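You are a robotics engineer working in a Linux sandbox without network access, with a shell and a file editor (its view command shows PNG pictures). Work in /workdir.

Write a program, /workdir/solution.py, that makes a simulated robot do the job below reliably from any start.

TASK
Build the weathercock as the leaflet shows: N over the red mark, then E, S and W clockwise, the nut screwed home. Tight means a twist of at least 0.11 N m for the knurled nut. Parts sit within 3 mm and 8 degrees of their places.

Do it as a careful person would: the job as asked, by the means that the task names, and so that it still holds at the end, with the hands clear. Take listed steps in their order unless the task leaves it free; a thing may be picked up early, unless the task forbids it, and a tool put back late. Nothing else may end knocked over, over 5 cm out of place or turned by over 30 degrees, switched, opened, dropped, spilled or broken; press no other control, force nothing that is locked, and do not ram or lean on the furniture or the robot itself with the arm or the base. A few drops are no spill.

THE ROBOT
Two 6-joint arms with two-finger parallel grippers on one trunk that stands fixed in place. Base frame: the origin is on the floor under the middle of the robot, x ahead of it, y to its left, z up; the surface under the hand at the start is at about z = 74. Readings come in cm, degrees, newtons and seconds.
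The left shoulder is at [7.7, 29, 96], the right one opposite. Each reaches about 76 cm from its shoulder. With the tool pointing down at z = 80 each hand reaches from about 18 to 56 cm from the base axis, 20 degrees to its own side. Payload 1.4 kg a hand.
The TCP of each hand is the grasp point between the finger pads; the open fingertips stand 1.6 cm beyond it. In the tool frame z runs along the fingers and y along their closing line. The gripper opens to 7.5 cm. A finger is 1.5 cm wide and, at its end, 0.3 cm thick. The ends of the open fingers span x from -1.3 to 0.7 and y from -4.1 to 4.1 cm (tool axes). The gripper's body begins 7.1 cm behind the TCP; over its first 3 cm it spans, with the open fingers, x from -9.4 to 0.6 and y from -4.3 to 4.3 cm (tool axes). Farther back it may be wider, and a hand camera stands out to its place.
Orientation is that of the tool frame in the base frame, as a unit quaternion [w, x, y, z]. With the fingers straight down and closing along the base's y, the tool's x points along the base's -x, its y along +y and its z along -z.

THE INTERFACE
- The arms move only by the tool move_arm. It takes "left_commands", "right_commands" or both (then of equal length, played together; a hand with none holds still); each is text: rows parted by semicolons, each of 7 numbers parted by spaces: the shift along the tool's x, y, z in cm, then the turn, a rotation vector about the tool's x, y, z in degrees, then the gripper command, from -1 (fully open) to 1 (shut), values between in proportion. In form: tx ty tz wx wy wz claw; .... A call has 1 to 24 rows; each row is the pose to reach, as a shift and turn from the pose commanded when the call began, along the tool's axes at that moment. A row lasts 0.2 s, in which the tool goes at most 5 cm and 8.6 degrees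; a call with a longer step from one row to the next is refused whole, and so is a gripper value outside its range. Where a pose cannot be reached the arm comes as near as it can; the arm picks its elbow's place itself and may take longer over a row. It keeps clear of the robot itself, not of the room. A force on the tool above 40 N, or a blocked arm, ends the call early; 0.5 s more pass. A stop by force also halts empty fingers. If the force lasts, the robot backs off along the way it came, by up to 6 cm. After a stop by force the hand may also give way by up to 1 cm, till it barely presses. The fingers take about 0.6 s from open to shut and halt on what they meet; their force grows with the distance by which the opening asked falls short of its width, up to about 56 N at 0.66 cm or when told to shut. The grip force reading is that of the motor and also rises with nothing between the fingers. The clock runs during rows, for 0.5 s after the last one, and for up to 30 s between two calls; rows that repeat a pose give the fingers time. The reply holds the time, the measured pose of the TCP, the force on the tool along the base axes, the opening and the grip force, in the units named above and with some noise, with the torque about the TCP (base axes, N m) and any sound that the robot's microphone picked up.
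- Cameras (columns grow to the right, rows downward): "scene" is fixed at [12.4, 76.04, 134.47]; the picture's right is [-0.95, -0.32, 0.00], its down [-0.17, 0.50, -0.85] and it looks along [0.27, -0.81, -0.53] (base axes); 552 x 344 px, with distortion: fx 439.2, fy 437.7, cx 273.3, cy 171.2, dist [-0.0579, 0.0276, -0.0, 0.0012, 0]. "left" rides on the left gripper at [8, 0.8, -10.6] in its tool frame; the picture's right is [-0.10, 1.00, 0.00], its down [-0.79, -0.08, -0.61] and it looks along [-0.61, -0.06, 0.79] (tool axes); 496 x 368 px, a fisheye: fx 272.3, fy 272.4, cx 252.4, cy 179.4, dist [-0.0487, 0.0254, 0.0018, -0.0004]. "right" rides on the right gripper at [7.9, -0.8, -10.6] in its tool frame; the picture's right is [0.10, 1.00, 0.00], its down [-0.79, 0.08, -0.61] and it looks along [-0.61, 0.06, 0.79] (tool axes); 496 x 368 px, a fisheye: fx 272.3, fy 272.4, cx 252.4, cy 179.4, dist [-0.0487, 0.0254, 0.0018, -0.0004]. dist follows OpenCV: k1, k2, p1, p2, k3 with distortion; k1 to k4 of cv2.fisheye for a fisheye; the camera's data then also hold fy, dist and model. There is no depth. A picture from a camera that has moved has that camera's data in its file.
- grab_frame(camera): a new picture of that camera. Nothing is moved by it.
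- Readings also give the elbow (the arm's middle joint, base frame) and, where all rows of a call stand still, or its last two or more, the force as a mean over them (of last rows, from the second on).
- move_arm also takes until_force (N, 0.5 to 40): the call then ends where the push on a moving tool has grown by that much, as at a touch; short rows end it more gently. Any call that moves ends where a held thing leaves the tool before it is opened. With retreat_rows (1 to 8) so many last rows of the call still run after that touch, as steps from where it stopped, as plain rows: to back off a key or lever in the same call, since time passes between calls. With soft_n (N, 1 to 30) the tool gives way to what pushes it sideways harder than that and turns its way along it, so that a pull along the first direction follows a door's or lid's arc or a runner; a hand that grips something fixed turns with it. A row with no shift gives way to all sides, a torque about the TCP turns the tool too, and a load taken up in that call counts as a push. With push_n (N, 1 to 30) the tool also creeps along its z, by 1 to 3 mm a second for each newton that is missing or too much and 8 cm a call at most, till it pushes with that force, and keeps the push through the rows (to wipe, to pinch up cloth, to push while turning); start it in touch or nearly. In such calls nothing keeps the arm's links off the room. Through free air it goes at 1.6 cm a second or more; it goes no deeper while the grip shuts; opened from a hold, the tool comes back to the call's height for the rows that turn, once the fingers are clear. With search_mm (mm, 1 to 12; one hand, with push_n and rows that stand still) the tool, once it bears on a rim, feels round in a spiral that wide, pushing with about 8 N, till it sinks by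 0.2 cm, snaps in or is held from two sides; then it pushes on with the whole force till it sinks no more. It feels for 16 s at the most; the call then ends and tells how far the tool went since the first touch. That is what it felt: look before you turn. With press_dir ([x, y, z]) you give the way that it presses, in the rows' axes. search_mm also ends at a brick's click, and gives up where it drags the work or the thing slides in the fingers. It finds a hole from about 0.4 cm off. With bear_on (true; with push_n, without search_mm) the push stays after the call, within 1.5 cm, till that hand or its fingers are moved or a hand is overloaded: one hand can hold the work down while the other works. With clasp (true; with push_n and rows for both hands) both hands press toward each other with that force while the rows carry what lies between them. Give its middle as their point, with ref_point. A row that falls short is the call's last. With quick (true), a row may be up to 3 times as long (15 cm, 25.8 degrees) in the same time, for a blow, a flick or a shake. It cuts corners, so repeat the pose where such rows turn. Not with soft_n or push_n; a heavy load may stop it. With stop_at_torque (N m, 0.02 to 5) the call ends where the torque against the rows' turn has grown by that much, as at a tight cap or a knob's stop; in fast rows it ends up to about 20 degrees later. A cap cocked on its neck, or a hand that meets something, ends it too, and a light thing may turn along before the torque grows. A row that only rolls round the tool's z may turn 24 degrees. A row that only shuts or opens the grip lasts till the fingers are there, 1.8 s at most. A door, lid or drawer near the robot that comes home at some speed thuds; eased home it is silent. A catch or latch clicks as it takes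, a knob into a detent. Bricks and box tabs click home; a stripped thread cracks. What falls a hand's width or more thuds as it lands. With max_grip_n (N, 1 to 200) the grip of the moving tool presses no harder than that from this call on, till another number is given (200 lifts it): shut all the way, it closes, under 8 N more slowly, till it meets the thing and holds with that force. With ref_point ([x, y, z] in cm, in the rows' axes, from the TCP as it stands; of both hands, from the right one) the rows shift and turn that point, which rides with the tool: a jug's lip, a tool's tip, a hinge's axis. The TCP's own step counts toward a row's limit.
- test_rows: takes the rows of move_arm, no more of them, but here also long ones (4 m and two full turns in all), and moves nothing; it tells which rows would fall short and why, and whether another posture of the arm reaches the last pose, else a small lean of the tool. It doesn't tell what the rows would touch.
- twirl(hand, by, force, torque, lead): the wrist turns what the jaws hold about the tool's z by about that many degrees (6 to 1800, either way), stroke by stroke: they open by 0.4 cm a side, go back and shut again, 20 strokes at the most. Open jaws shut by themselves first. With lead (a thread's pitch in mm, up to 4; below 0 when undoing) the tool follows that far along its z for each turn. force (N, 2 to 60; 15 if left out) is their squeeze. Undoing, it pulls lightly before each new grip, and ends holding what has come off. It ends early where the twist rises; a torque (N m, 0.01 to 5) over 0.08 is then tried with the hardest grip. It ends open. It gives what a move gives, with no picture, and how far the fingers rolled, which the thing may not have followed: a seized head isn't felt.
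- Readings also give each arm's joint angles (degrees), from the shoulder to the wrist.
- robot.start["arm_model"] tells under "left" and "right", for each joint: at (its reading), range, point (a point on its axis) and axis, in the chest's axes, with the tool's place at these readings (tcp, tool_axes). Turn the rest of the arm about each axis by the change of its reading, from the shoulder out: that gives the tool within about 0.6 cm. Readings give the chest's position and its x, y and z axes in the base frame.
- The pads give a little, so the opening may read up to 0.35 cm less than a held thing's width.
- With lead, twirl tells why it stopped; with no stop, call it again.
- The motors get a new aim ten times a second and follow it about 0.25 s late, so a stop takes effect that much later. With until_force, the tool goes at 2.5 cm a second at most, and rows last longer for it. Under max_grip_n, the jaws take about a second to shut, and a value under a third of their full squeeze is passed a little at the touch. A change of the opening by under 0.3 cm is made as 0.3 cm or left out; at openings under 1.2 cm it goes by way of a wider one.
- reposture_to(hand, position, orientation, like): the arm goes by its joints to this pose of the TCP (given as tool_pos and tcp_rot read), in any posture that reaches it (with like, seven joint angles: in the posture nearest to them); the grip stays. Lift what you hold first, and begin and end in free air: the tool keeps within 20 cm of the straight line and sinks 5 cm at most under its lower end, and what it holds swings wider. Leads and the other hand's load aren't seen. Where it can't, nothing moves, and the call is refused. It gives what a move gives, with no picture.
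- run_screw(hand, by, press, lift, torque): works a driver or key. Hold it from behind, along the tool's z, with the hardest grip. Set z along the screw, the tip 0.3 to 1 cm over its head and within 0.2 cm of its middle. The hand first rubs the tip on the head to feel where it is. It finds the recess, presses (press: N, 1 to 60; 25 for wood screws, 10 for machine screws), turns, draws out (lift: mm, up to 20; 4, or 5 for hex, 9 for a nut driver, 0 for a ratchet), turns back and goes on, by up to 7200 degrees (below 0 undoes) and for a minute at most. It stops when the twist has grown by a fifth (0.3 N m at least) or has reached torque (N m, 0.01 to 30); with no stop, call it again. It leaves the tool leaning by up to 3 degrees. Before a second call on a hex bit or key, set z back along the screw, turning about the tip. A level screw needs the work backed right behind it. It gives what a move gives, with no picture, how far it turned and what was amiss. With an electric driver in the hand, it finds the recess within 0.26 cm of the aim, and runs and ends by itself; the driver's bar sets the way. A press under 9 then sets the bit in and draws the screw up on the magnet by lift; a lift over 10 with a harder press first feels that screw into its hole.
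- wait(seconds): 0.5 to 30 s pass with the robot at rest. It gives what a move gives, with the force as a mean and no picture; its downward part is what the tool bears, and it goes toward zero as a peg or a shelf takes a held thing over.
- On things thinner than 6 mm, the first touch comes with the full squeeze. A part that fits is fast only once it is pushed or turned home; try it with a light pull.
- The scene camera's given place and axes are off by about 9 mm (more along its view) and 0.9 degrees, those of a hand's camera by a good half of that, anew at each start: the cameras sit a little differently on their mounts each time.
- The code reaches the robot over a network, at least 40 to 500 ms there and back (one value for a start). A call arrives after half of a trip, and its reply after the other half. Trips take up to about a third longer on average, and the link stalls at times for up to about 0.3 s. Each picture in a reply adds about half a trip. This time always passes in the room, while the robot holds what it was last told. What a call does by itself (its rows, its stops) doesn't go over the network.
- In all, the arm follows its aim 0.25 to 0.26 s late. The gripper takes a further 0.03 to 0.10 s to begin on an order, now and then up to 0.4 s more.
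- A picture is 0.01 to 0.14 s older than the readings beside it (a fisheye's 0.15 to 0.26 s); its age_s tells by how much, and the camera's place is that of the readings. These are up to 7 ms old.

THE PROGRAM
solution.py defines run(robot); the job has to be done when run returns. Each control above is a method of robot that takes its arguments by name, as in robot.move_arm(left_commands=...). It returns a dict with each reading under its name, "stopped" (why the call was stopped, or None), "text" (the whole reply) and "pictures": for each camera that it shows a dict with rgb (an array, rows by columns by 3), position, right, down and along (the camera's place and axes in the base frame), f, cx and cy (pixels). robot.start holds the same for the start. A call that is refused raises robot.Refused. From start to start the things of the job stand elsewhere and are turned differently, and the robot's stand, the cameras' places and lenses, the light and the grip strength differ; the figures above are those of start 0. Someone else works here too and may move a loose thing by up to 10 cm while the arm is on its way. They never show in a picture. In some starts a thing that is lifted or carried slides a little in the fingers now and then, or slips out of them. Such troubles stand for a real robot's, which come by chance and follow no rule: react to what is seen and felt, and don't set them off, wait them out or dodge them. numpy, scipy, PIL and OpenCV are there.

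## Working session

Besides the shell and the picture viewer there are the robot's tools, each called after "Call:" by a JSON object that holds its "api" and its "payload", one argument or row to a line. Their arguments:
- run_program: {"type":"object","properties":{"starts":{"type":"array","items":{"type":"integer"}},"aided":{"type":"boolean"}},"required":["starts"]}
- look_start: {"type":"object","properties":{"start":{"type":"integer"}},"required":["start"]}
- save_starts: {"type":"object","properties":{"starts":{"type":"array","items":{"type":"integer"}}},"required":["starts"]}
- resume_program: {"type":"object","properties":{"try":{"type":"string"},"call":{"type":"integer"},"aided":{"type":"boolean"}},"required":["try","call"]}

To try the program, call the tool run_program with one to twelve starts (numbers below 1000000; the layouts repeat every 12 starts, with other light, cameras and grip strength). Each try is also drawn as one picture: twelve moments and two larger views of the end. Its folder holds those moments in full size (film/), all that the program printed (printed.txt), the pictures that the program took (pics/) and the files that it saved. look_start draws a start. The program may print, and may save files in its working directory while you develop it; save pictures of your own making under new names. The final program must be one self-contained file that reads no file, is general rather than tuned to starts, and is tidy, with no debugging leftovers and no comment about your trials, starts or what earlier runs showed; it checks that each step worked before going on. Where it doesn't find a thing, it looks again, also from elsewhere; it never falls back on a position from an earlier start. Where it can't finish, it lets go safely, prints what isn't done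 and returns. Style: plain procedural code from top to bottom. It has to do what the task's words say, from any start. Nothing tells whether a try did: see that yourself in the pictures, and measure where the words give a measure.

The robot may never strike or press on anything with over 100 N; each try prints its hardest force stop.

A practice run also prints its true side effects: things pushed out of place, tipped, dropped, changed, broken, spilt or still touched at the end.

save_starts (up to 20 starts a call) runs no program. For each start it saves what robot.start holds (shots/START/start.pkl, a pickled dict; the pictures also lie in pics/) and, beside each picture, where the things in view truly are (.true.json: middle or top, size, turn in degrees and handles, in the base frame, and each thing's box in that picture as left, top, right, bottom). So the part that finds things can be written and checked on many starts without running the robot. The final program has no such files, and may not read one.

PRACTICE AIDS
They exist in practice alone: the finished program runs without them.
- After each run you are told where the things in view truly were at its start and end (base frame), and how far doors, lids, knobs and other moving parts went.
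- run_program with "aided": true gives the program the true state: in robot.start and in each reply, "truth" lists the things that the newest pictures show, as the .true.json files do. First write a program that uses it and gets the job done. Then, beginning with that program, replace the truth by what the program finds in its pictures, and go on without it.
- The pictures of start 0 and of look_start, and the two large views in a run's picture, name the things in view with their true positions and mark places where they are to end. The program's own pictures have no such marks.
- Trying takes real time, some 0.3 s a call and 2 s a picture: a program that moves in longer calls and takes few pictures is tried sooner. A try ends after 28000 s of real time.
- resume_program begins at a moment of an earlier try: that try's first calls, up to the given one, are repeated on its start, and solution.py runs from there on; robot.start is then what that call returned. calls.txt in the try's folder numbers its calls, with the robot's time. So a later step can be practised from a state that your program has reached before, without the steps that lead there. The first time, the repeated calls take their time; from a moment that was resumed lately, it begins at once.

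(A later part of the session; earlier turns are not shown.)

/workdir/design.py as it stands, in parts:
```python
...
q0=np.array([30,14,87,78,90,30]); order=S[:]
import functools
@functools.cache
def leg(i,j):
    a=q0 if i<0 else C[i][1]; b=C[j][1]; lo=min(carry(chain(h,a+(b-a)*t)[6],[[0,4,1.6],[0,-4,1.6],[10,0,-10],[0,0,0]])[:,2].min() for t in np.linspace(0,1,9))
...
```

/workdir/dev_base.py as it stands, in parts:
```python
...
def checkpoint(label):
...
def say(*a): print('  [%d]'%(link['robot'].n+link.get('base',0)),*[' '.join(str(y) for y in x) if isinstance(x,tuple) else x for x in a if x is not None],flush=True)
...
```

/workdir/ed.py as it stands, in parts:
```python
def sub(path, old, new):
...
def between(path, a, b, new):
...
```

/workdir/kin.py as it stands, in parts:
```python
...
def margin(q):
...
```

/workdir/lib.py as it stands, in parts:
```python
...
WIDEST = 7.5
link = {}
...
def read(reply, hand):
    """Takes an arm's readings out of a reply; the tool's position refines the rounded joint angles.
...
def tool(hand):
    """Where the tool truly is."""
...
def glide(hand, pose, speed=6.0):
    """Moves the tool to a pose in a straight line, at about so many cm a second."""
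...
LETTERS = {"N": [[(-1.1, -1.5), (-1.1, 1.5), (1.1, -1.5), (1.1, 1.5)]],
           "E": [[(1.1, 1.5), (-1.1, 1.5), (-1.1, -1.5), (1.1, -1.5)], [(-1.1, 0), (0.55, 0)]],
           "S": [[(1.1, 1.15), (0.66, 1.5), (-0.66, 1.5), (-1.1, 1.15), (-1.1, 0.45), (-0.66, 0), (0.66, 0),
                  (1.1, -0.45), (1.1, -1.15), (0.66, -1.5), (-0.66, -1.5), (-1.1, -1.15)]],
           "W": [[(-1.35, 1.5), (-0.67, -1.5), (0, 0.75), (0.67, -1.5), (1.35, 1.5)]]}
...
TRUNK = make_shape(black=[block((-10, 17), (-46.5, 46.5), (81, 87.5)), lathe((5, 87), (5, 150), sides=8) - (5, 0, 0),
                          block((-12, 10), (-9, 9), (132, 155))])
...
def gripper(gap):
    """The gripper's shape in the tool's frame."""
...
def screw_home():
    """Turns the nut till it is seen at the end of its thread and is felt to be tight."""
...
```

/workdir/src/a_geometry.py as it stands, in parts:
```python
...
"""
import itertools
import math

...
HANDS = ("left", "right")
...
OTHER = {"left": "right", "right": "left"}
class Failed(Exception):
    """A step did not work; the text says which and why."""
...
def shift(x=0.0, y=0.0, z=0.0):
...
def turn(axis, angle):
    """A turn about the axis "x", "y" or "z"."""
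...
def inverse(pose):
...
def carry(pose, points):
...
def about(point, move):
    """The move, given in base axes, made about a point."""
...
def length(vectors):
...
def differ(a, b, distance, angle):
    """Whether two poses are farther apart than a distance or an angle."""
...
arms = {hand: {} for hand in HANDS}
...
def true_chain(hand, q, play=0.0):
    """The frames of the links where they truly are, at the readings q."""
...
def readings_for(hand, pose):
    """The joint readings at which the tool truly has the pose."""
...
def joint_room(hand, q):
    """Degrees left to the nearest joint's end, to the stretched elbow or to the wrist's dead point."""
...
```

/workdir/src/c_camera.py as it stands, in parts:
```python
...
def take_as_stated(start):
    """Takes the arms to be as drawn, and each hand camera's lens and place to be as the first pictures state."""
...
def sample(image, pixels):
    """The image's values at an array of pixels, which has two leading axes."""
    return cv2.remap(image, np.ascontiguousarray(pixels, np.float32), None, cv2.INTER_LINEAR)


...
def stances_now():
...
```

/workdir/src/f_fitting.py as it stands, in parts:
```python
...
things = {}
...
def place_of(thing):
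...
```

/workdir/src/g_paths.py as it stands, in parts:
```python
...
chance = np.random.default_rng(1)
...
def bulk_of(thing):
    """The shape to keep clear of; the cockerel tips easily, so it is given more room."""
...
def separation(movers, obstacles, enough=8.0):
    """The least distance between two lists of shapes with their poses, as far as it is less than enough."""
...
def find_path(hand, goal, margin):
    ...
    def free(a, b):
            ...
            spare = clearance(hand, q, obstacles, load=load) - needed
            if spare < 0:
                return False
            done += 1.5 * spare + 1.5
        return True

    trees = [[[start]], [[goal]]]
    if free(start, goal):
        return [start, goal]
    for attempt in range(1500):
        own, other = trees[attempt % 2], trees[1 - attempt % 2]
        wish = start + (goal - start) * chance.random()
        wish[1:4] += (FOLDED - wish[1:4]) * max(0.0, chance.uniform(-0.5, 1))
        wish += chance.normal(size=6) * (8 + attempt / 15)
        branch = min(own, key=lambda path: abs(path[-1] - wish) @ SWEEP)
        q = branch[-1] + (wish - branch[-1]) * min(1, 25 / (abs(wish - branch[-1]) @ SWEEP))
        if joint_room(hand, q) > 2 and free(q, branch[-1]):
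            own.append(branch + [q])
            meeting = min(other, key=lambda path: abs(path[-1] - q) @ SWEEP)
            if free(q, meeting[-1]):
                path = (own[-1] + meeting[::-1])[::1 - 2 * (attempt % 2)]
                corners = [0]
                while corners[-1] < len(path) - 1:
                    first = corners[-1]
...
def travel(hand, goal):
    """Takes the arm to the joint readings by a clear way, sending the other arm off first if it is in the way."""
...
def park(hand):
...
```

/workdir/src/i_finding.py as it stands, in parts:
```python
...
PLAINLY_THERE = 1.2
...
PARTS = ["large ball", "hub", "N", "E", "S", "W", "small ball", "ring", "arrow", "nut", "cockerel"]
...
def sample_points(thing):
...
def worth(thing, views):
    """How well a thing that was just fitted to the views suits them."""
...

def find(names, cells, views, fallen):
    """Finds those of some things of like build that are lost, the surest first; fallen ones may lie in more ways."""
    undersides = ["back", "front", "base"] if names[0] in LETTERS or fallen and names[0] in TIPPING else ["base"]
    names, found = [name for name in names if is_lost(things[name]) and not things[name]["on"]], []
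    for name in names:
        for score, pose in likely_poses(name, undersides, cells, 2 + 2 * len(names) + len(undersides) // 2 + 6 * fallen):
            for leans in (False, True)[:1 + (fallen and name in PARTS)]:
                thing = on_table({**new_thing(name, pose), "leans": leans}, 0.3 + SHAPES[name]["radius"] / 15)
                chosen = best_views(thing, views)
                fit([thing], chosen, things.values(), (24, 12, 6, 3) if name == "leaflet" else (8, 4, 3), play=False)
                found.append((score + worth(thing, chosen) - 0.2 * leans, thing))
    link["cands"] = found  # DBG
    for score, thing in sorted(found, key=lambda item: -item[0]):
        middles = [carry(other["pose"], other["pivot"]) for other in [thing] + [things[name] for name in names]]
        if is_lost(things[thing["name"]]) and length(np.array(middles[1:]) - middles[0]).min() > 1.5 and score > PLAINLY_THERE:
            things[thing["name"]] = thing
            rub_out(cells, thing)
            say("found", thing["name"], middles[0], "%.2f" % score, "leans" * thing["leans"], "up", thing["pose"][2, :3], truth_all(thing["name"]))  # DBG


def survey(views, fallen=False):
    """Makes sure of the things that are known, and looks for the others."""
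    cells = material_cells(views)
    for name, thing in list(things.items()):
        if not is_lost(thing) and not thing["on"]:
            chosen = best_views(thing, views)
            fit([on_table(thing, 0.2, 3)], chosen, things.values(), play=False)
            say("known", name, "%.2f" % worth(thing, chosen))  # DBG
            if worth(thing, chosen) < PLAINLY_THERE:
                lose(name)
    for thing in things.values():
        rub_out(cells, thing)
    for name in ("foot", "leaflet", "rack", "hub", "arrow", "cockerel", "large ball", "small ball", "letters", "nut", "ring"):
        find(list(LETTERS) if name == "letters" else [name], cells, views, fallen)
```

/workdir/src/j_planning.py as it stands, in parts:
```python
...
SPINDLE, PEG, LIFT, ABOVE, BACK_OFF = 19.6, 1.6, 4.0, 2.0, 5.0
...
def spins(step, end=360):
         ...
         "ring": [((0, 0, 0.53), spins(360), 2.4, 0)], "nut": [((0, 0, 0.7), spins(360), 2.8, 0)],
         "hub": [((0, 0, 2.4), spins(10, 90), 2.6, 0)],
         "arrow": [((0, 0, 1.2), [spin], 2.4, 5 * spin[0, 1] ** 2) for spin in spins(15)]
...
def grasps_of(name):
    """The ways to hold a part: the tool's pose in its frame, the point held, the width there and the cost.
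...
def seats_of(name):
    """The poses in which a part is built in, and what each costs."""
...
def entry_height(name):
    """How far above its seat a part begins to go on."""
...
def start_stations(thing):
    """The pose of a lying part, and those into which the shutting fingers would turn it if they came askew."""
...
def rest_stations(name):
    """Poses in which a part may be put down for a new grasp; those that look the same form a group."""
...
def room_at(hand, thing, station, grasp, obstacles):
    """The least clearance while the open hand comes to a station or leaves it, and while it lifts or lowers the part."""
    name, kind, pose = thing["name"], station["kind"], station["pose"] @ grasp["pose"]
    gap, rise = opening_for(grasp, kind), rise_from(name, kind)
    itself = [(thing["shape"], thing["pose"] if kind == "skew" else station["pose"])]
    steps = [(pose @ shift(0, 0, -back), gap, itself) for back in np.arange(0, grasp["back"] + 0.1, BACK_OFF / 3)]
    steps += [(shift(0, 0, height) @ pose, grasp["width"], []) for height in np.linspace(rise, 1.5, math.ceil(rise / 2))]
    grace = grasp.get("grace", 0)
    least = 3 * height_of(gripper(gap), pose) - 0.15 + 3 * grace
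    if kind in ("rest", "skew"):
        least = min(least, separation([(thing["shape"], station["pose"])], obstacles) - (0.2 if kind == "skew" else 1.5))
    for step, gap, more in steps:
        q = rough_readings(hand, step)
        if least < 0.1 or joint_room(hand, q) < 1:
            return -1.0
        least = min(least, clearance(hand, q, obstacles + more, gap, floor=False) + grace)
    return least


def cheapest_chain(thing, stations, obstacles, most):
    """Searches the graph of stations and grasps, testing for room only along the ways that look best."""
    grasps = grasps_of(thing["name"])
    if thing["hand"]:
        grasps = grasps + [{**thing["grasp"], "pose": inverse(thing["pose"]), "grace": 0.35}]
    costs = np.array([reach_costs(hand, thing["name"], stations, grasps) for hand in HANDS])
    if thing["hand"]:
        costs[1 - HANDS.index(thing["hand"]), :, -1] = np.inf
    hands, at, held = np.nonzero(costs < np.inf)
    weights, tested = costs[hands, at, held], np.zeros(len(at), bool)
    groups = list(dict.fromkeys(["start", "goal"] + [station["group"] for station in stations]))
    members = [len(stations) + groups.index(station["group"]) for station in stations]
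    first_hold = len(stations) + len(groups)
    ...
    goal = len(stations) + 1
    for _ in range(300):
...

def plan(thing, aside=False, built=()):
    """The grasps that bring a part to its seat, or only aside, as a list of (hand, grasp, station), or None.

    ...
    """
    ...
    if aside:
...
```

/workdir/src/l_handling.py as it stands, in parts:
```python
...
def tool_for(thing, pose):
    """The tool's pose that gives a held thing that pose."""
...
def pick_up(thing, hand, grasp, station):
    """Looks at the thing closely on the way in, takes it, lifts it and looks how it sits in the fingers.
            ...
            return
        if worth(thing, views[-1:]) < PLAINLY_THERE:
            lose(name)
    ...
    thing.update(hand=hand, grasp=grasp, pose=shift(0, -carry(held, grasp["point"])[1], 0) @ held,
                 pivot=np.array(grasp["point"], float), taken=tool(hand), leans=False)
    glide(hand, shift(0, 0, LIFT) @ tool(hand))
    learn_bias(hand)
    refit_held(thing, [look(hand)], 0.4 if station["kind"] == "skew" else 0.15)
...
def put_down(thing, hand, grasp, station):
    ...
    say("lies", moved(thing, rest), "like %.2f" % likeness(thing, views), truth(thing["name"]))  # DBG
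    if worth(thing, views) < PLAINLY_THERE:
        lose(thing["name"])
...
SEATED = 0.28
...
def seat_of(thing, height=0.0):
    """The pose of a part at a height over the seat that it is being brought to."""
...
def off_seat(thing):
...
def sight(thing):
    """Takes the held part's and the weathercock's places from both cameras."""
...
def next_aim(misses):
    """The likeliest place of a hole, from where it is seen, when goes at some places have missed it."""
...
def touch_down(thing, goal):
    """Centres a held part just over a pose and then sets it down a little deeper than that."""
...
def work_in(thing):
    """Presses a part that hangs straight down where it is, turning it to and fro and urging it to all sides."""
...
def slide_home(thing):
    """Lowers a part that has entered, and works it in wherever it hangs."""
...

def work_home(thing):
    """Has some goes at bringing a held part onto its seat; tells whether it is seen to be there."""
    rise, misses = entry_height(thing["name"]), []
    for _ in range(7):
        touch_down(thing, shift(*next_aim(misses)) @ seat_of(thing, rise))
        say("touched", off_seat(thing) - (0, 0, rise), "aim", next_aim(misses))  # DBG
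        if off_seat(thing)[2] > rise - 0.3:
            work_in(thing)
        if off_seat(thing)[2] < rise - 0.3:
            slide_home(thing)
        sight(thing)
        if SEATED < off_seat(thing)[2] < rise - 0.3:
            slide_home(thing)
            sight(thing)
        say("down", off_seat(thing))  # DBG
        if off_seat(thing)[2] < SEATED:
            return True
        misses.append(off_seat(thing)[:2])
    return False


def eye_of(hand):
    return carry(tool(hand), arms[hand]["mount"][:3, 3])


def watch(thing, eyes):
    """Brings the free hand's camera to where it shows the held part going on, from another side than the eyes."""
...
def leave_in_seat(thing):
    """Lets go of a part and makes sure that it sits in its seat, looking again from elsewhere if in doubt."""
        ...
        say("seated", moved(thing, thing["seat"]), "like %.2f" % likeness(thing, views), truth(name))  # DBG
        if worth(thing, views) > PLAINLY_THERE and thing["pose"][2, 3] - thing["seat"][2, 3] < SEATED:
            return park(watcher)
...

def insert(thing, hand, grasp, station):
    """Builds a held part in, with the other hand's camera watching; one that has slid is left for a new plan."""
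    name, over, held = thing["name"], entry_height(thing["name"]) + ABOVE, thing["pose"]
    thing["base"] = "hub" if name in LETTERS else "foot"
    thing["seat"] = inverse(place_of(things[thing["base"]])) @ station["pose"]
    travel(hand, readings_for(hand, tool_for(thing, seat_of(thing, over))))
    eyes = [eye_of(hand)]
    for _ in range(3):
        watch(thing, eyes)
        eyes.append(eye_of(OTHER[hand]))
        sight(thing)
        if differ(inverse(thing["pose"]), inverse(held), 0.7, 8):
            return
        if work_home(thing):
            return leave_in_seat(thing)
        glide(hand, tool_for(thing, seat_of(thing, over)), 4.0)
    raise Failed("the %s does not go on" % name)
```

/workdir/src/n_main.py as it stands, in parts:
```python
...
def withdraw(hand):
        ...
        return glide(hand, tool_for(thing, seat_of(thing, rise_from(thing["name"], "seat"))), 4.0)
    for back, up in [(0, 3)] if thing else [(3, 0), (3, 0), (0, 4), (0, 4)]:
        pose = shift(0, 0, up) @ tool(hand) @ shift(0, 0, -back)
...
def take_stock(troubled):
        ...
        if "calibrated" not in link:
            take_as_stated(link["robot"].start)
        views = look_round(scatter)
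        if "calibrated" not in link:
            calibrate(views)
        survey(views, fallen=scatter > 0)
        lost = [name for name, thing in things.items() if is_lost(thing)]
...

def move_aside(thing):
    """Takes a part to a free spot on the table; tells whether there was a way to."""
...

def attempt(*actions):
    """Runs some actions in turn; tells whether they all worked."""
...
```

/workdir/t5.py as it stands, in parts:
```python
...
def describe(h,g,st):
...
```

```bash
cd /workdir && cat src/h_calibration.py
```

```text
# ---------------------------------------------------------------- calibration

MAP_CORNER, MAP_STEP, MAP_SIZE = np.array([12.0, -70.0]), 0.125, (1120, 656)
ARM_SPREAD = np.r_[[3.0] * 6, 0.01, 0.02, 0.04, 0.2, 0.3, 0.2, 0.01, 0.01, 0.01, 0.07, 0.07, 0.05, [0.35] * 3, [0.8] * 3]
STAND_SPREAD = np.array([0.001, 0.001, 1.0, 1.0, 1.0, 0.001])
SURVEY = [(29, -14, 116, 48, 100, 7), (67, -11, 144, -10, 142, 108), (1, 46, 41, 73, 94, 100), (3, 3, 140, -11, 30, 111),
          (-70, 4, 125, 76, 40, 57), (23, 44, 40, 75, 88, 4), (43, 42, 47, 60, 91, 12), (55, -6, 146, -10, 148, -84),
          (30, 26, 91, 74, 139, -85), (51, 19, 111, 78, 158, 9), (24, 27, 71, 79, 100, -96), (9, -4, 109, 54, 67, -107),
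          (-32, 3, 135, -23, 51, -107)]


def map_points(cells, height=TABLE):
    """The places of cells (column, row) of the table's map."""
    flat = MAP_CORNER + MAP_STEP * np.asarray(cells, float)[..., ::-1]
    return np.concatenate([flat, np.full(flat.shape[:-1] + (1,), height)], -1)


def map_pixels(view, height=TABLE):
    """For each cell of the map its pixel in the view, and whether the view shows it well."""
    points = map_points(np.dstack(np.meshgrid(np.arange(3.5, MAP_SIZE[0], 8), np.arange(3.5, MAP_SIZE[1], 8))), height)
    rays = points - view["camera"][:3, 3]
    good = ((length(rays) < 65) & (unit(rays)[..., 2] < -0.35)).astype(np.uint8)
    pixels = cv2.resize(project(view, points).astype(np.float32), MAP_SIZE, interpolation=cv2.INTER_LINEAR)
    good = cv2.resize(good, MAP_SIZE, interpolation=cv2.INTER_NEAREST)
    return pixels, (good > 0) & (sample(view["clear"], pixels) > 0)


def table_grain(view):
    """The view laid flat on the table: its fine pattern, where that is valid, and where the table is bare."""
    pixels, good = map_pixels(view)
    colour = np.log(cv2.remap(view["rgb"], pixels, None, cv2.INTER_CUBIC).astype(np.float32) + 12)
    smooth = cv2.blur(colour, (7, 7))
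    usual = np.median(smooth[good][::7], 0) if good.any() else np.zeros(3)
    off = smooth - usual.astype(np.float32)
    foreign = (abs(off[..., 0] - off[..., 2]) > 0.25) | (abs(off[..., 1]) > 0.6)
    grain = colour[..., 0] - cv2.blur(cv2.blur(colour[..., 0], (13, 13)), (13, 13))
    return (grain, cv2.erode(good.astype(np.uint8), np.ones((25, 25), np.uint8), borderValue=0) > 0,
            cv2.dilate(foreign.astype(np.uint8), np.ones((27, 27), np.uint8)) == 0)


def grain_spots(grain, good, bare, lines):
    """The most telling spot in each patch of the map, and how well it is fixed in each direction.

    Plain lines count only if asked for and only on the bare table.
    """
    smooth = cv2.GaussianBlur(grain, (0, 0), 1)
    along_x, along_y = np.gradient(smooth)
    xx, xy, yy = (cv2.GaussianBlur(product, (0, 0), 4) for product in (along_x ** 2, along_x * along_y, along_y ** 2))
    mean, half = (xx + yy) / 2, np.hypot((xx - yy) / 2, xy)
    worth = good * np.where(bare & lines, mean - 0.9 * half, (mean - half) * (half < 0.8 * mean))
    spots = []
    for top, left in itertools.product(range(0, MAP_SIZE[1], 28), range(0, MAP_SIZE[0], 28)):
        _, best, _, (x, y) = cv2.minMaxLoc(worth[top:top + 28, left:left + 28])
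        if best > 1e-5:
            x, y = x + left, y + top
            patch = np.stack([part[max(0, y - 10):y + 11, max(0, x - 10):x + 11].ravel() for part in (along_x, along_y)])
            strength, ways = np.linalg.eigh(patch @ patch.T)
            share = strength[0] / strength[1]
            spots.append((x, y, ways.T * [[math.sqrt(share) * (share > 0.08)], [1]]))
    return spots


def best_match(patch, window, firm):
    """How far from the window's middle the patch fits, or None if no place stands out."""
    scores = cv2.matchTemplate(window, patch, cv2.TM_CCOEFF_NORMED)
    half = len(scores) // 2
    if not firm[0].any():
        sideways = np.tensordot([-firm[1, 1], firm[1, 0]], np.mgrid[-half:half + 1, -half:half + 1], 1)
        scores[abs(sideways) > 1.5] -= 1
    _, best, _, (x, y) = cv2.minMaxLoc(scores)
    if best < 0.75 or min(x, y) < 1 or max(x, y) > 2 * half - 1:
        return None
    scores[max(0, y - 3):y + 4, max(0, x - 3):x + 4] = -1
    if scores.max() > best - 0.08:
        return None
    found = window[y:y + 21, x:x + 21]
    patch, found = ((part - part.mean()) / part.std() for part in (patch, found))
    slopes = np.stack([part.ravel() for part in np.gradient((patch + found) / 2)], 1)
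    normal = slopes.T @ slopes
    fine = np.linalg.solve(normal + 0.01 * np.trace(normal) * np.eye(2), slopes.T @ (patch - found).ravel())
    return np.array([x, y]) - half + np.clip(fine[::-1], -1, 1)


def match_grain(views, search, across):
    """Pairs of pixels in two views that show the same spot on the table or on a thing that lies there."""
    flats = [table_grain(view) for view in views]
    reach, matches, bare_spots = 10 + search, {}, []
    for i, (grain, good, bare) in enumerate(flats):
        for x, y, firm in grain_spots(grain, good, bare, search < 12):
            if min(x, y, MAP_SIZE[0] - 1 - x, MAP_SIZE[1] - 1 - y) < reach:
                continue
            bare_spots.append(bare[y, x])
            for j, (other, other_good, _) in enumerate(flats):
                if j != i and other_good[y, x] and (across or views[j]["hand"] == views[i]["hand"]):
                    off = best_match(grain[y - 10:y + 11, x - 10:x + 11],
                                     other[y - reach:y + reach + 1, x - reach:x + reach + 1], firm)
                    if off is not None and other_good[y + round(off[1]), x + round(off[0])]:
                        matches.setdefault((i, j), []).append(((x, y), (x, y) + off, len(bare_spots) - 1, firm))
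    for (i, j), found in matches.items():
        first, second, spot, firm = (np.array(column) for column in zip(*found))
        matches[i, j] = project(views[i], map_points(first)), project(views[j], map_points(second)), spot, firm
    return matches, np.array(bare_spots)


def spot_moves(view, pixels, heights):
    """The spots behind pixels, and how they move with the camera's shift and turn."""
    spots = cast(view, pixels, TABLE + heights)
    rays = spots - view["camera"][:3, 3]
    flat = np.eye(3)[:2] - (rays[:, :2] / rays[:, 2:])[:, :, None] * [0, 0, 1]
    return spots[:, :2], np.concatenate([flat, np.radians(np.cross(rays[:, None], flat))], 2)


def calibration_moves(views):
    """How each camera moves with its arm's 24 constants, with the robot's stand and with the play of its joints."""
    moves = np.zeros((6 * len(views), 54 + 6 * len(views)))
    for i, view in enumerate(views):
        hand, eye, rows = view["hand"], view["camera"][:3, 3], slice(6 * i, 6 * i + 6)
        stance = view["stances"][hand]
        joints, torque = jacobian(hand, stance["frames"], eye), weight_torque(hand, stance["q"])
        first = 24 * HANDS.index(hand)
        moves[rows, first:first + 24] = np.hstack([joints, joints * torque, joints * np.tanh(torque / 0.03),
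                                                   np.kron(np.eye(2), view["camera"][:3, :3])])
        moves[rows, 48:54] = np.eye(6)
        moves[6 * i:6 * i + 3, 51:54] = np.radians(np.cross(np.eye(3), eye - (0, 0, TABLE))).T
        moves[rows, 54 + 6 * i:60 + 6 * i] = joints
    return moves


def adjust(views, matches, bare, state, coarse):
    """Fits the arms' constants so that the matched spots fall together; gives the share of them that does."""
    spread = np.r_[ARM_SPREAD, ARM_SPREAD, STAND_SPREAD, np.tile(JOINT_PLAY, len(views))]
    heights, count = np.zeros(len(bare)), 6 * len(views)
    for scale in np.r_[np.geomspace(coarse, 0.04, 12), [0.04] * 4]:
        normal, pull, misses = np.zeros((count, count)), np.zeros(count), []
        coupling = np.zeros((len(bare), count))
        own = np.where(bare, 1 / scale ** 2 / (1 + (heights / 0.15) ** 2) ** 2, 0) + 0.2
        own_pull = -own * heights
        for (i, j), (first, second, spot, firm) in matches.items():
            a, a_moves = spot_moves(views[i], first, heights[spot])
            b, b_moves = spot_moves(views[j], second, heights[spot])
            miss = firm @ (a - b)[:, :, None]
            misses.append(length(miss[:, :, 0]))
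            weight = (1 / (1 + (misses[-1] / scale) ** 2) / (2 * scale))[:, None, None]
            miss, moves = weight * miss, weight * firm @ np.concatenate([a_moves, -b_moves], 2)
            lift = -moves[:, :, 2:3] - moves[:, :, 8:9]
            index = np.r_[6 * i:6 * i + 6, 6 * j:6 * j + 6]
            normal[np.ix_(index, index)] += np.einsum("nka,nkb->ab", moves, moves)
            pull[index] -= (moves * miss).sum((0, 1))
            coupling[np.ix_(spot, index)] += (lift * moves).sum(1)
            own[spot] += (lift ** 2).sum((1, 2))
            own_pull[spot] -= (lift * miss).sum((1, 2))
        normal -= coupling.T / own @ coupling
        pull -= coupling.T @ (own_pull / own)
        moves = calibration_moves(views)
        step = np.linalg.solve(moves.T @ normal @ moves + np.diag(spread ** -2), moves.T @ pull - state / spread ** 2)
        heights = np.clip(heights + (own_pull - coupling @ (moves @ step)) / own, -3, 10)
        state += step
        for arm, change in zip(arms.values(), step[:48].reshape(2, 4, 6)):
            arm["offset"] += change[0]
            arm["flex"] += change[1]
            arm["slack"] += change[2]
            arm["mount"] = arm["mount"] @ twist(change[3])
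            arm["stand"] = about((0, 0, TABLE), twist(step[48:54])) @ arm["stand"]
        for view, play in zip(views, state[54:].reshape(-1, 6)):
            view["stances"][view["hand"]]["play"] = play
            place_view(view)
    return np.mean(np.concatenate(misses) < 0.06)


def clear_pixels(view):
    """A mask of the pixels that the robot itself does not cover."""
    columns, rows = view["lens"]["size"]
    rays = to_rays(view["lens"], np.dstack(np.meshgrid(np.arange(1.5, columns, 4), np.arange(1.5, rows, 4))))
    reach, _ = first_hits(robot_pieces(view["stances"]), view["camera"][:3, 3], carry(view["camera"], 30 * rays.reshape(-1, 3)))
    clear = np.isinf(reach).reshape(rays.shape[:2]) & (rays[..., 2] > 0.5)
    return cv2.erode(cv2.resize(clear.astype(np.uint8), (columns, rows)), np.ones((13, 13), np.uint8))


def table_colour(view):
    """The usual colour of the table in a view from high above it."""
    pixels = project(view, map_points(np.dstack(np.meshgrid(np.arange(100, 1020, 8), np.arange(80, 520, 8)))))
    return np.median(sample(view["image"], pixels)[in_picture(view, pixels) & (sample(view["clear"], pixels) > 0)], 0)


def align_fingers(hand, views):
    """The table cannot tell a turn of the last joint from one of the camera about it; the fingers' outline can."""
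    fingers = {**new_thing("nut", np.eye(4), hand), "shape": fingers_shape(arms[hand]["gap"]), "pivot": -WRIST_TO_TOOL[:3, 3]}
    fit([loosen(fingers, 0, (0, 0, 2))], [view for view in views if view["hand"] == hand], play=False)
    arms[hand]["offset"][5] -= SIDE[hand] * untwist(fingers["pose"])[5]
    arms[hand]["mount"] = inverse(fingers["pose"]) @ arms[hand]["mount"]


def look_round(scatter=0.0):
    """Views of the whole table from many postures, high above anything on it; scatter varies the postures."""
    things["unknown"] = new_thing("unknown", shift(0, 0, TABLE))
    views = []
    try:
        for hand in HANDS:
            park(OTHER[hand])
            for usual in SURVEY:
                q = usual + scatter * chance.uniform(-1, 1, 6)
                safe = joint_room(hand, q) > 5 and clearance(hand, q, obstacles_for(hand)) > MARGIN
                travel(hand, q if safe else np.array(usual, float))
                views.append(look(hand))
                views[-1]["clear"] = clear_pixels(views[-1])
                views[-1]["table"] = table_colour(views[-1])
            arms[hand]["table"] = np.median([view["table"] for view in views if view["hand"] == hand], 0)
    finally:
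        del things["unknown"]
    return views


def calibrate(views):
    """Works out from views of the table where the hands and their cameras truly are."""
    state = np.zeros(54 + 6 * len(views))
    for search, across, coarse in ((24, False, 3), (32, True, 3), (10, True, 0.3)):
        share = adjust(views, *match_grain(views, search, across), state, coarse)
    if share < 0.4:
        raise Failed("the views of the table do not agree, so the arms are not calibrated")
    for hand in HANDS:
        align_fingers(hand, views)
        take_stance(hand, np.zeros(6))
    for view in views:
        place_view(view)
    link["calibrated"] = True
```

```bash
cd /workdir && free -m && grep -n '"image"\|"rgb"' src/*.py | cut -c1-190; cat src/f_fitting.py
```

```text
               total        used        free      shared  buff/cache   available
Mem:            3984         376        3544          13         294        3608
Swap:              0           0           0
src/c_camera.py:12:        arm["lens"] = {"focus": np.array([picture["f"], picture["fy"]]), "size": picture["rgb"].shape[1::-1],
src/c_camera.py:66:    rgb = link["robot"].grab_frame(camera=hand)["pictures"][hand]["rgb"]
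src/c_camera.py:67:    view = {"hand": hand, "rgb": rgb, "image": rgb.astype(np.float32), "lens": arms[hand]["lens"],
src/f_fitting.py:90:    colour = sum(sample(view["image"], lines + side * along) for side in (-1, 0, 1)) / 3
src/h_calibration.py:31:    colour = np.log(cv2.remap(view["rgb"], pixels, None, cv2.INTER_CUBIC).astype(np.float32) + 12)
src/h_calibration.py:182:    return np.median(sample(view["image"], pixels)[in_picture(view, pixels) & (sample(view["clear"], pixels) > 0)], 0)
src/i_finding.py:39:        likely, layers = materials_of(view, cv2.GaussianBlur(view["image"], (0, 0), 0.6)), []
src/i_finding.py:145:        seen.append(materials_of(view, sample(view["image"], pixels))[..., list(COLOURS).index(kind)].ravel()[valid])
# ---------------------------------------------------------------- fitting shapes to pictures

JOINT_PLAY = np.array([0.1, 0.05, 0.05, 0.07, 0.07, 0.12])
things = {}


def thing_pose(thing, stances):
    """A thing's pose in the base frame. It is kept in the frame of the tool that holds it or the thing that it is on."""
    if thing["on"]:
        return thing_pose(things[thing["on"]], stances) @ thing["pose"]
    return stances[thing["hand"]]["frames"][6] @ thing["pose"] if thing["hand"] else thing["pose"]


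def place_of(thing):
    return thing_pose(thing, stances_now())


def bearers(thing):
    """The thing and those that it is built onto."""
    return [thing] + (bearers(things[thing["on"]]) if thing["on"] else [])


def robot_pieces(stances):
    pieces = []
    for stance in stances.values():
        pieces.append((gripper(stance["gap"]), stance["frames"][6]))
        pieces += [(shape, stance["frames"][k]) for k, shape in LINKS.items()]
    return pieces


def first_hits(scene, eye, points):
    """For the rays from the eye through points: where they first meet a shape (1 at the point), and its material."""
    nearest, material = np.full(len(points), np.inf), np.full(len(points), "", "U6")
    ways = unit(points - eye)
    for shape, pose in scene:
        middle = carry(pose, shape["middle"]) - eye
        near = np.flatnonzero(length(middle - np.maximum(ways @ middle, 0)[:, None] * ways) < shape["radius"])
        if len(near):
            normals = shape["planes"][:, :3] @ pose[:3, :3].T
            closing = normals @ (points[near] - eye).T + 1e-9
            meet = -(normals @ (eye - pose[:3, 3]) + shape["planes"][:, 3])[:, None] / closing
            enter = np.maximum.reduceat(np.where(closing < 0, meet, -np.inf), shape["first"])
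            leave = np.minimum.reduceat(np.where(closing > 0, meet, np.inf), shape["first"])
            enter[(enter > leave) | (enter < 0.02)] = np.inf
            closer = enter.min(0) < nearest[near]
            nearest[near[closer]] = enter.min(0)[closer]
            material[near[closer]] = shape["material"][enter.argmin(0)[closer]]
    return nearest, material


def in_picture(view, pixels, border=8):
    lens = view["lens"]
    inside = (pixels > border) & (pixels < np.subtract(lens["size"], border + 1))
    return inside.all(-1) & (length(pixels - lens["middle"]) < 1.0 * lens["focus"][0])


def outline(shape, pose, view, scene):
    """Points on the shape's visible outlines (in its frame), the outward ways in the picture, and the materials."""
    eye, edges = carry(inverse(pose), view["camera"][:3, 3]), shape["edges"]
    facing = np.einsum("nkd,nd->nk", edges[:, 2:], eye - edges[:, 0]) > 0
    chosen = np.flatnonzero(facing[:, 0] != facing[:, 1])
    spans = length(np.cross(unit(edges[chosen, 0] - eye), unit(edges[chosen, 1] - eye))) * view["lens"]["focus"][0]
    ends = np.cumsum(spans)
    at = np.arange(1.0, ends[-1], max(2.0, ends[-1] / 400))
    k = np.searchsorted(ends, at)
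    a, b, left, right = edges[chosen[k]].transpose(1, 0, 2)
    points = b + (a - b) * ((ends[k] - at) / spans[k])[:, None]
    depth, material = length(points - eye), shape["material"][shape["edge piece"][chosen[k]]]
    out = unit(np.cross(a - eye, b - eye))
    out *= (np.sign((out * (left + right)).sum(1)) * depth / view["lens"]["focus"][0])[:, None]
    pixels, ahead, aside = project(view, carry(pose, [points, points + 0.02 * unit(b - a), points + out]))
    ways = unit(ahead - pixels)[:, ::-1] * (1, -1)
    ways *= np.sign((ways * (aside - pixels)).sum(1))[:, None]
    reach, met = first_hits(scene, view["camera"][:3, 3], carry(pose, np.vstack([points - 0.5 * out, points + 1.5 * out])))
    (inner, outer), (inner_met, outer_met) = reach.reshape(2, -1), met.reshape(2, -1)
    good = in_picture(view, pixels) & (inner_met == material) & (abs(inner - 1) * depth < 1.0)
    good &= (outer_met != material) & ((1 - outer) * depth < 0.6)
    return points[good], ways[good], material[good]


CONTRAST = {"black": (-0.8, -1.6, -0.8), "hole": (-1.6, -0.8, 0), "gold": (0.8, 1.6, -2.4), "copper": (3.2, -1.8, -1.4),
            "red": (3, -2, -1), "white": (2.4, 1.2, 0), "wood": (3, 0, -3), "steel": (0, 0, 0), "stand": (0, 0, 0)}


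def find_edges(view, pixels, ways, material, search):
    """The three likeliest edges across each point of an outline: how far out they lie, and how well they suit."""
    offsets = np.arange(-search - 2, search + 2.1, 0.5)
    lines = pixels[:, None] + offsets[:, None] * ways[:, None]
    along = 0.7 * ways[:, None, ::-1] * (1, -1)
    colour = sum(sample(view["image"], lines + side * along) for side in (-1, 0, 1)) / 3
    slope = length(colour[:, 2:] - colour[:, :-2])
    before, here, after = slope[:, 2:-4], slope[:, 3:-3], slope[:, 4:-2]
    tint = np.log(colour + 12)
    step = tint[:, 1:-7] - tint[:, 7:-1]
    suits = np.einsum("nkc,nc->nk", step, np.array([CONTRAST[name] for name in material]))
    suits = np.where((material == "steel")[:, None], 2 * length(step), suits)
    suits = np.clip(suits, 0, 1) * here / (here + 0.25 * here.max(1, keepdims=True) + 3) * 1.3
    suits *= (here > before) & (here >= after)
    places = offsets[4:-4] + 0.25 * (before - after) / np.minimum(before + after - 2 * here, -1e-6)
    best = np.argsort(-suits, 1)[:, :3]
    suits = np.take_along_axis(suits, best, 1)
    return np.take_along_axis(places, best, 1) * (suits > 0), suits


def scene_of(view, others):
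    """All shapes, with their poses, that may hide something in a view."""
    return robot_pieces(view["stances"]) + [(thing["shape"], thing_pose(thing, view["stances"])) for thing in others]


def trace(view, thing, scene, search):
    """The thing's outline in a view with the edges found near it, or None if none of it shows."""
    pose = thing_pose(thing, view["stances"])
    if carry(inverse(view["camera"]) @ pose, thing["shape"]["middle"])[2] < 0:
        return None
    points, ways, material = outline(thing["shape"], pose, view, scene)
    if len(points) < 4:
        return None
    pixels = project(view, carry(pose, points))
    places, suits = find_edges(view, pixels, ways, material, search)
    return {"view": view, "thing": thing, "points": points, "ways": ways, "material": material,
            "edges": places + (pixels * ways).sum(1)[:, None], "suits": suits}


def trace_misses(found):
    """How far the found edges lie from the outline, and how the outline moves with a shift of its points."""
    view, ways = found["view"], found["ways"]
    points = carry(thing_pose(found["thing"], view["stances"]), found["points"])
    across = (project(view, points + np.vstack([np.zeros(3), 0.001 * np.eye(3)])[:, None]) * ways).sum(2)
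    return found["edges"] - across[0][:, None], points, (across[1:] - across[0]).T / 0.001


def support(traces):
    """The share of outline points that lie on a suiting edge."""
    if not traces:
        return 0.0
    return np.concatenate([(np.exp(-0.5 * (trace_misses(found)[0] / 0.9) ** 2) * np.minimum(1, 2 * found["suits"])).max(1)
                           for found in traces]).mean()


def fit(fitted, views, others=(), searches=(8, 4, 3), play=True):
    """Moves things, within their spreads, till their outlines lie on the edges in the views.

    A thing's spread holds the shifts and turns that it may make, as columns, in its own frame about its "pivot".
    What is built onto it goes along. With play, the arms' joints may give a little in each view too.
    Each thing is told its "support" and how many outline points "showed".
    """
    stances = list({id(stance): stance for view in views for stance in view["stances"].values()}.values()) * play
    column = {id(item): 6 * k for k, item in enumerate(fitted + stances)}
    state = np.concatenate([np.zeros(6 * len(fitted))] + [stance["play"] / JOINT_PLAY for stance in stances])
    starts = [thing["pose"] @ shift(*thing["pivot"]) for thing in fitted]
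    every = fitted + [thing for thing in others if id(thing) not in column]
    movers = {id(thing): [bearer for bearer in bearers(thing) if id(bearer) in column] for thing in every}
    for search in searches:
        scenes = [scene_of(view, every) for view in views]
        traces = [found for view, scene in zip(views, scenes) for thing in every
                  if movers[id(thing)] and (found := trace(view, thing, scene, search))]
        for scale in np.geomspace(max(0.8, search / 2), 0.8 if search == searches[-1] else max(0.8, search / 5), 5):
            normal, pull = np.eye(len(state)), -state
            for found in traces:
                view, thing = found["view"], found["thing"]
                misses, points, slopes = trace_misses(found)
                shares = found["suits"] * np.exp(-0.5 * (misses / scale) ** 2)
                weight = shares.sum(1) / (shares.sum(1) + 0.15)
                miss = (shares * misses).sum(1) / (shares.sum(1) + 1e-9)
                moves = np.zeros((len(points), len(state)))
                for mover in movers[id(thing)]:
                    pose = thing_pose(mover, view["stances"])
                    turns = np.radians(np.cross(points - carry(pose, mover["pivot"]), slopes))
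                    moves[:, column[id(mover)]:][:, :6] = np.c_[slopes @ pose[:3, :3], turns @ pose[:3, :3]] @ mover["spread"]
                for hand, sign in ((view["hand"], -1), (thing["hand"], 1)):
                    if hand and play:
                        stance = view["stances"][hand]
                        joints = np.c_[slopes, np.radians(np.cross(points, slopes))] @ jacobian(hand, stance["frames"], 0)
                        moves[:, column[id(stance)]:][:, :6] += sign * joints * JOINT_PLAY
                weight /= (1.2 * scale) ** 2 * (1 + len(points) / 150)
                normal += moves.T * weight @ moves
                pull = pull + moves.T @ (weight * miss)
            state = state + np.linalg.solve(normal, pull)
            for thing, start, values in zip(fitted, starts, state.reshape(-1, 6)):
                thing["pose"] = start @ twist(thing["spread"] @ values) @ shift(*-thing["pivot"])
            for stance, values in zip(stances, state.reshape(-1, 6)[len(fitted):]):
                stance["play"] = values * JOINT_PLAY
            for view in views * play:
                place_view(view)
    for thing in fitted:
        own = [found for found in traces if any(mover is thing for mover in movers[id(found["thing"])])]
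        thing.update(support=support(own), showed=sum(len(found["points"]) for found in own))
    return traces


def new_thing(name, pose, hand=None):
    return {"name": name, "shape": SHAPES[name], "pose": pose, "hand": hand, "on": None,
            "pivot": SHAPES[name]["middle"], "spread": np.zeros((6, 6))}


def loosen(thing, shifts, turns, axes=np.eye(4)):
    """Sets how far a fit may shift and turn the thing, along axes in the frame that it is kept in."""
    ways = (inverse(thing["pose"]) @ axes)[:3, :3]
    thing["spread"] = np.kron(np.eye(2), ways) * np.r_[np.ones(3) * shifts, np.ones(3) * turns]
    return thing
```

```bash
cd /workdir && rm -rf src_ctx7 && cp -r src src_ctx7 && cat ed.py && cat > e7.py <<'E'
from ed import *
# pictures are kept as bytes only
sub('src/c_camera.py','return cv2.remap(image, np.ascontiguousarray','return cv2.remap(np.asarray(image, np.float32), np.ascontiguousarray')
sub('src/c_camera.py','''    view = {"hand": hand, "rgb": rgb, "image": rgb.astype(np.float32), "lens": arms[hand]["lens"],
            "table": arms[hand].get("table"), "stances": stances_now()}''','''    view = {"hand": hand, "rgb": rgb, "lens": arms[hand]["lens"], "table": arms[hand].get("table"), "stances": stances_now()}''')
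sub('src/f_fitting.py','''    colour = sum(sample(view["image"], lines + side * along) for side in (-1, 0, 1)) / 3''','''    colour = sum(np.split(sample(view["rgb"], np.vstack([lines - along, lines, lines + along])), 3)) / 3''')
sub('src/h_calibration.py','sample(view["image"], pixels)','sample(view["rgb"], pixels)')
sub('src/h_calibration.py','''    return pixels, (good > 0) & (sample(view["clear"], pixels) > 0)''','''    return pixels, (good > 0) & (sample(view["clear"], pixels) > 0.5)''')
sub('src/h_calibration.py','(sample(view["clear"], pixels) > 0)], 0)','(sample(view["clear"], pixels) > 0.5)], 0)')
sub('src/i_finding.py','cv2.GaussianBlur(view["image"], (0, 0), 0.6)','cv2.GaussianBlur(view["rgb"].astype(np.float32), (0, 0), 0.6)')
sub('src/i_finding.py','sample(view["image"], pixels)','sample(view["rgb"], pixels)')
# presence
sub('src/i_finding.py','''def find(names, cells, views, fallen):''','''def is_there(thing, views):
    """Whether a thing that was just fitted to the views plainly shows in them, by its outline or by its colours."""
    return thing["support"] > 0.62 or worth(thing, views) > PLAINLY_THERE


def find(names, cells, views, fallen):''')
sub('src/i_finding.py','''    names, found = [name''','''    undersides += ["end"] * (fallen and names[0] in LETTERS)
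    names, found = [name''')
sub('src/i_finding.py','if worth(thing, chosen) < PLAINLY_THERE:','if not is_there(thing, chosen):')
sub('src/l_handling.py','if worth(thing, views[-1:]) < PLAINLY_THERE:','if not is_there(thing, views[-1:]):')
sub('src/l_handling.py','if worth(thing, views) < PLAINLY_THERE:','if not is_there(thing, views):')
sub('src/l_handling.py','if worth(thing, views) > PLAINLY_THERE and','if is_there(thing, views) and')
# paths
sub('src/g_paths.py','''        return [start, goal]
    for attempt''','''        return [start, goal]
    for tree, height in itertools.product(trees, (4, 9, 15)):
        q = readings_for(hand, shift(0, 0, height) @ true_chain(hand, tree[0][0])[6])
        if joint_room(hand, q) > 2 and free(q, tree[-1][-1]):
            tree.append(tree[-1] + [q])
    for attempt''')
sub('src/g_paths.py','min(1, 25 / (abs','min(1, chance.uniform(8, 32) / (abs')
# planning
sub('src/j_planning.py','"hub": [((0, 0, 2.4), spins(10, 90), 2.6, 0)],','"hub": [((0, 0, 2.4), spins(45, 90), 2.6, 0), ((0, 0, 2.4), spins(9, 90), 2.6, 8)],')
sub('src/j_planning.py','''    grace = grasp.get("grace", 0)
    least =''','''    grace = grasp.get("grace", 0)
    if kind == "seat" and not grace:
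        held_at = carry(inverse(grasp["pose"]), grasp["point"])
        steps += [(pose @ about(held_at, turn("y", swing)), grasp["width"], []) for swing in (-4, 4)]
    least =''')
sub('src/j_planning.py','''    """The least clearance while the open hand comes to a station or leaves it, and while it lifts or lowers the part."""''','''    """The least clearance while the open hand comes to a station or leaves it, and while it lifts or lowers the part.

    A grasp that is yet to be made must leave room at the seat for the part to have swung a little between the pads.
    """''')
sub('src/j_planning.py','''def cheapest_chain(''','''def present_grasp(thing):
    """The grasp in which a part is held now; since it is measured, it needs less margin."""
    return {**thing["grasp"], "pose": inverse(thing["pose"]), "grace": 0.35}


def cheapest_chain(''')
sub('src/j_planning.py','''    grasps = grasps_of(thing["name"])
    if thing["hand"]:
        grasps = grasps + [{**thing["grasp"], "pose": inverse(thing["pose"]), "grace": 0.35}]
''','''    grasps = grasps_of(thing["name"]) + ([present_grasp(thing)] if thing["hand"] else [])
''')
sub('src/j_planning.py','''        costs[1 - HANDS.index(thing["hand"]), :, -1] = np.inf
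''','''        costs[1 - HANDS.index(thing["hand"]), :, -1] = np.inf
        costs[:, [thing["held badly"] and station["kind"] == "seat" for station in stations], -1] = np.inf
''')
s=open('src/j_planning.py').read()
s=s[:s.index('def plan(thing')]+'''def loose_parts(but):
    return [things[name] for name in PARTS if not things[name]["on"] and name != but]


def obstacles_to(name, built=(), alone=False):
    """What is in the way of a part's handling once the parts in built are in their seats; alone, no loose part is."""
    return [(bulk_of(other), seats_of(key)[0][0] if key in built else place_of(other)) for key, other in things.items()
            if key != name and (key in built or other["on"] or key not in PARTS or not alone)] + [(TRUNK, np.eye(4))]


def plan(thing, obstacles, shun=None):
    """The grasps that bring a part to its seat, as a list of (hand, grasp, station), or None.

    With a list of shapes to shun, the part is only brought aside, to a spot clear of these.
    """
    name = thing["name"]
    starts = [] if thing["hand"] else start_stations(thing)
    if shun is not None:
        rests = [rest for rest in rest_stations(name) if not shun or separation([(thing["shape"], rest["pose"])], shun) > 3]
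        return cheapest_chain(thing, starts + [{**rest, "group": "goal"} for rest in rests], obstacles, 100)
    seats = [{"kind": "seat", "group": "goal", "pose": seat, "cost": cost} for seat, cost in seats_of(name)]
    return (cheapest_chain(thing, starts + seats, obstacles, 15 if thing["hand"] else 21)
            or cheapest_chain(thing, starts + seats + rest_stations(name), obstacles, 100))


'''
open('src/j_planning.py','w').write(s)
# handling
sub('src/l_handling.py','''taken=tool(hand), leans=False)
''','''taken=tool(hand), leans=False)
    thing["held badly"] = False
''')
between('src/l_handling.py','def work_home(thing):','def eye_of(','''def work_home(thing):
    """Has some goes at bringing a held part onto its seat; tells whether it is seen to be there."""
    rise, misses, hung = entry_height(thing["name"]), [], 0
    while len(misses) < 7 and not thing["held badly"]:
        touch_down(thing, shift(*next_aim(misses)) @ seat_of(thing, rise))
        say("touched", off_seat(thing) - (0, 0, rise), "aim", next_aim(misses))  # DBG
        if off_seat(thing)[2] > rise - 0.3:
            work_in(thing)
        if off_seat(thing)[2] < rise - 0.3:
            slide_home(thing)
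        sight(thing)
        if SEATED < off_seat(thing)[2] < rise - 0.3:
            slide_home(thing)
            sight(thing)
        say("down", off_seat(thing))  # DBG
        if off_seat(thing)[2] < SEATED:
            return True
        misses.append(off_seat(thing)[:2])
        hung += off_seat(thing)[2] < rise - 0.9
        thing["held badly"] = hung > 2
    return False


''')
s=open('src/l_handling.py').read()
s=s[:s.index('def insert(thing')]+'''def insert(thing, hand, grasp, station):
    """Builds a held part in, with the other hand's camera watching.

    One that has slid in the fingers, or that will not go on as it is held, is left for a new plan.
    """
    name, over, held = thing["name"], entry_height(thing["name"]) + ABOVE, thing["pose"]
    thing["base"] = "hub" if name in LETTERS else "foot"
    thing["seat"] = inverse(place_of(things[thing["base"]])) @ station["pose"]
    travel(hand, readings_for(hand, tool_for(thing, seat_of(thing, over))))
    eyes = [eye_of(hand)]
    while len(eyes) < 4 and not thing["held badly"]:
        watch(thing, eyes)
        eyes.append(eye_of(OTHER[hand]))
        sight(thing)
        if differ(inverse(thing["pose"]), inverse(held), 0.7, 8):
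            return
        if room_at(hand, thing, {**station, "pose": seat_of(thing)}, present_grasp(thing), obstacles_to(name)) < 0:
            say("no room")  # DBG
            break
        if work_home(thing):
            return leave_in_seat(thing)
        glide(hand, tool_for(thing, seat_of(thing, over)), 4.0)
    thing["held badly"] = True


'''
open('src/l_handling.py','w').write(s)
between('src/n_main.py','def move_aside(thing):','def attempt(','''def make_way(thing, shun, patience):
    """Moves aside a loose part that lies where the hands have to be for another."""
    steps = plan(thing, obstacles_to(thing["name"], alone=True), shun) or []
    hands = [(gripper(WIDEST), station["pose"] @ grasp["pose"] @ shift(0, 0, -back))
             for _, grasp, station in steps for back in (0, grasp["back"])]
    for other in loose_parts(thing["name"]):
        if any(room_at(hand, thing, station, grasp, [(bulk_of(other), place_of(other))]) < 0.1 for hand, grasp, station in steps):
            return bring(other["name"], hands, patience)
    raise Failed("the hands cannot handle the %s where it lies" % thing["name"])


def bring(name, shun=None, patience=2):
    """Brings a part to its seat, or only aside and clear of shun, by way of the table where it needs another grasp."""
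    for _ in range(16):
        thing = things[name]
        steps = plan(thing, obstacles_to(name), shun)
        say(name, "aside" if shun is not None else None, steps and " > ".join(describe(*step) for step in steps))  # DBG
        if steps is None:
            if thing["hand"] or not patience:
                break
            make_way(thing, shun, patience - 1)
        elif not thing["hand"]:
            pick_up(thing, *steps[0])
        elif steps[0][2]["kind"] == "seat":
            insert(thing, *steps[0])
        else:
            put_down(thing, *steps[0])
        checkpoint(name)  # DBG
        if things[name]["on"] or steps and len(steps) == 1 and not things[name]["hand"]:
            return
    raise Failed("no way to bring the %s to its place" % name)


def clear_site(name):
    """Before a part is built in, moves away later parts near the foot that could not be got at afterwards."""
    rim = sample_points(things["foot"])[:, :2]
    for later in PARTS[PARTS.index(name) + 1:]:
        thing = things[later]
        if not thing["on"] and not thing.get("reachable") and length(sample_points(thing)[:, None, :2] - rim).min() < 12:
            thing["reachable"] = bool(plan(thing, obstacles_to(later, PARTS[:PARTS.index(later)], alone=True), []))
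            if not thing["reachable"] and plan(thing, obstacles_to(later), []):
                bring(later, [])


def order_of_arms():
    """The arms that are still to go in, clockwise from N, unless one would then bar the hands' way with another."""
    @functools.cache
    def goes_in(name, built):
        return bool(plan(things[name], obstacles_to(name, built, alone=True)))

    orders = list(itertools.permutations(name for name in LETTERS if not things[name]["on"]))
    return next((order for order in orders
                 if all(goes_in(name, frozenset(order[:k])) for k, name in enumerate(order))), orders[0])


def to_do():
    """The steps of the leaflet that are still open."""
    steps = [name for name in PARTS if not things[name]["on"]]
    if not things["nut"].get("tight"):
        steps.insert(len(steps) - ("cockerel" in steps), "screwing")
    return steps


def build():
    """Does the open steps in the leaflet's order, in which the four arms are one step."""
    while to_do():
        step = to_do()[0]
        if step == "screwing":
            screw_home()
            checkpoint(step)  # DBG
            continue
        for name in order_of_arms() if step in LETTERS else [step]:
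            if name != PARTS[0]:
                clear_site(name)
            bring(name)


''')
sub('src/a_geometry.py','import itertools\n','import functools\nimport itertools\n')
sub('src/n_main.py','[(3, 0), (3, 0), (0, 4), (0, 4)]','[(3, 0), (3, 0), (0, 4), (0, 4), (0, 4)]')
sub('src/n_main.py','''            take_as_stated(link["robot"].start)
''','''            take_as_stated(link["robot"].start)
        else:
            for hand in HANDS:
                park(hand)
''')
E
python3 e7.py && grep -n "def between" -A8 ed.py; sed -n 40,70p src/n_main.py
```

```text
def sub(path, old, new):
    s=open(path).read(); assert s.count(old)==1, (path, s.count(old), old[:70]); open(path,'w').write(s.replace(old,new))
def between(path, a, b, new):
    s=open(path).read(); i=s.index(a); j=s.index(b,i) if b else len(s); open(path,'w').write(s[:i]+new+s[j:])
3:def between(path, a, b, new):
4-    s=open(path).read(); i=s.index(a); j=s.index(b,i) if b else len(s); open(path,'w').write(s[:i]+new+s[j:])
        else:
            for hand in HANDS:
                park(hand)
        views = look_round(scatter)
        if "calibrated" not in link:
            calibrate(views)
        survey(views, fallen=scatter > 0)
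        lost = [name for name, thing in things.items() if is_lost(thing)]
        checkpoint("surveyed")  # DBG
        if not lost:
            return
    if set(lost) - {"leaflet", "rack"}:
        raise Failed("not found: " + ", ".join(lost))


def make_way(thing, shun, patience):
    """Moves aside a loose part that lies where the hands have to be for another."""
    steps = plan(thing, obstacles_to(thing["name"], alone=True), shun) or []
    hands = [(gripper(WIDEST), station["pose"] @ grasp["pose"] @ shift(0, 0, -back))
             for _, grasp, station in steps for back in (0, grasp["back"])]
    for other in loose_parts(thing["name"]):
        if any(room_at(hand, thing, station, grasp, [(bulk_of(other), place_of(other))]) < 0.1 for hand, grasp, station in steps):
            return bring(other["name"], hands, patience)
    raise Failed("the hands cannot handle the %s where it lies" % thing["name"])


def bring(name, shun=None, patience=2):
    """Brings a part to its seat, or only aside and clear of shun, by way of the table where it needs another grasp."""
    for _ in range(16):
        thing = things[name]
        steps = plan(thing, obstacles_to(name), shun)
```

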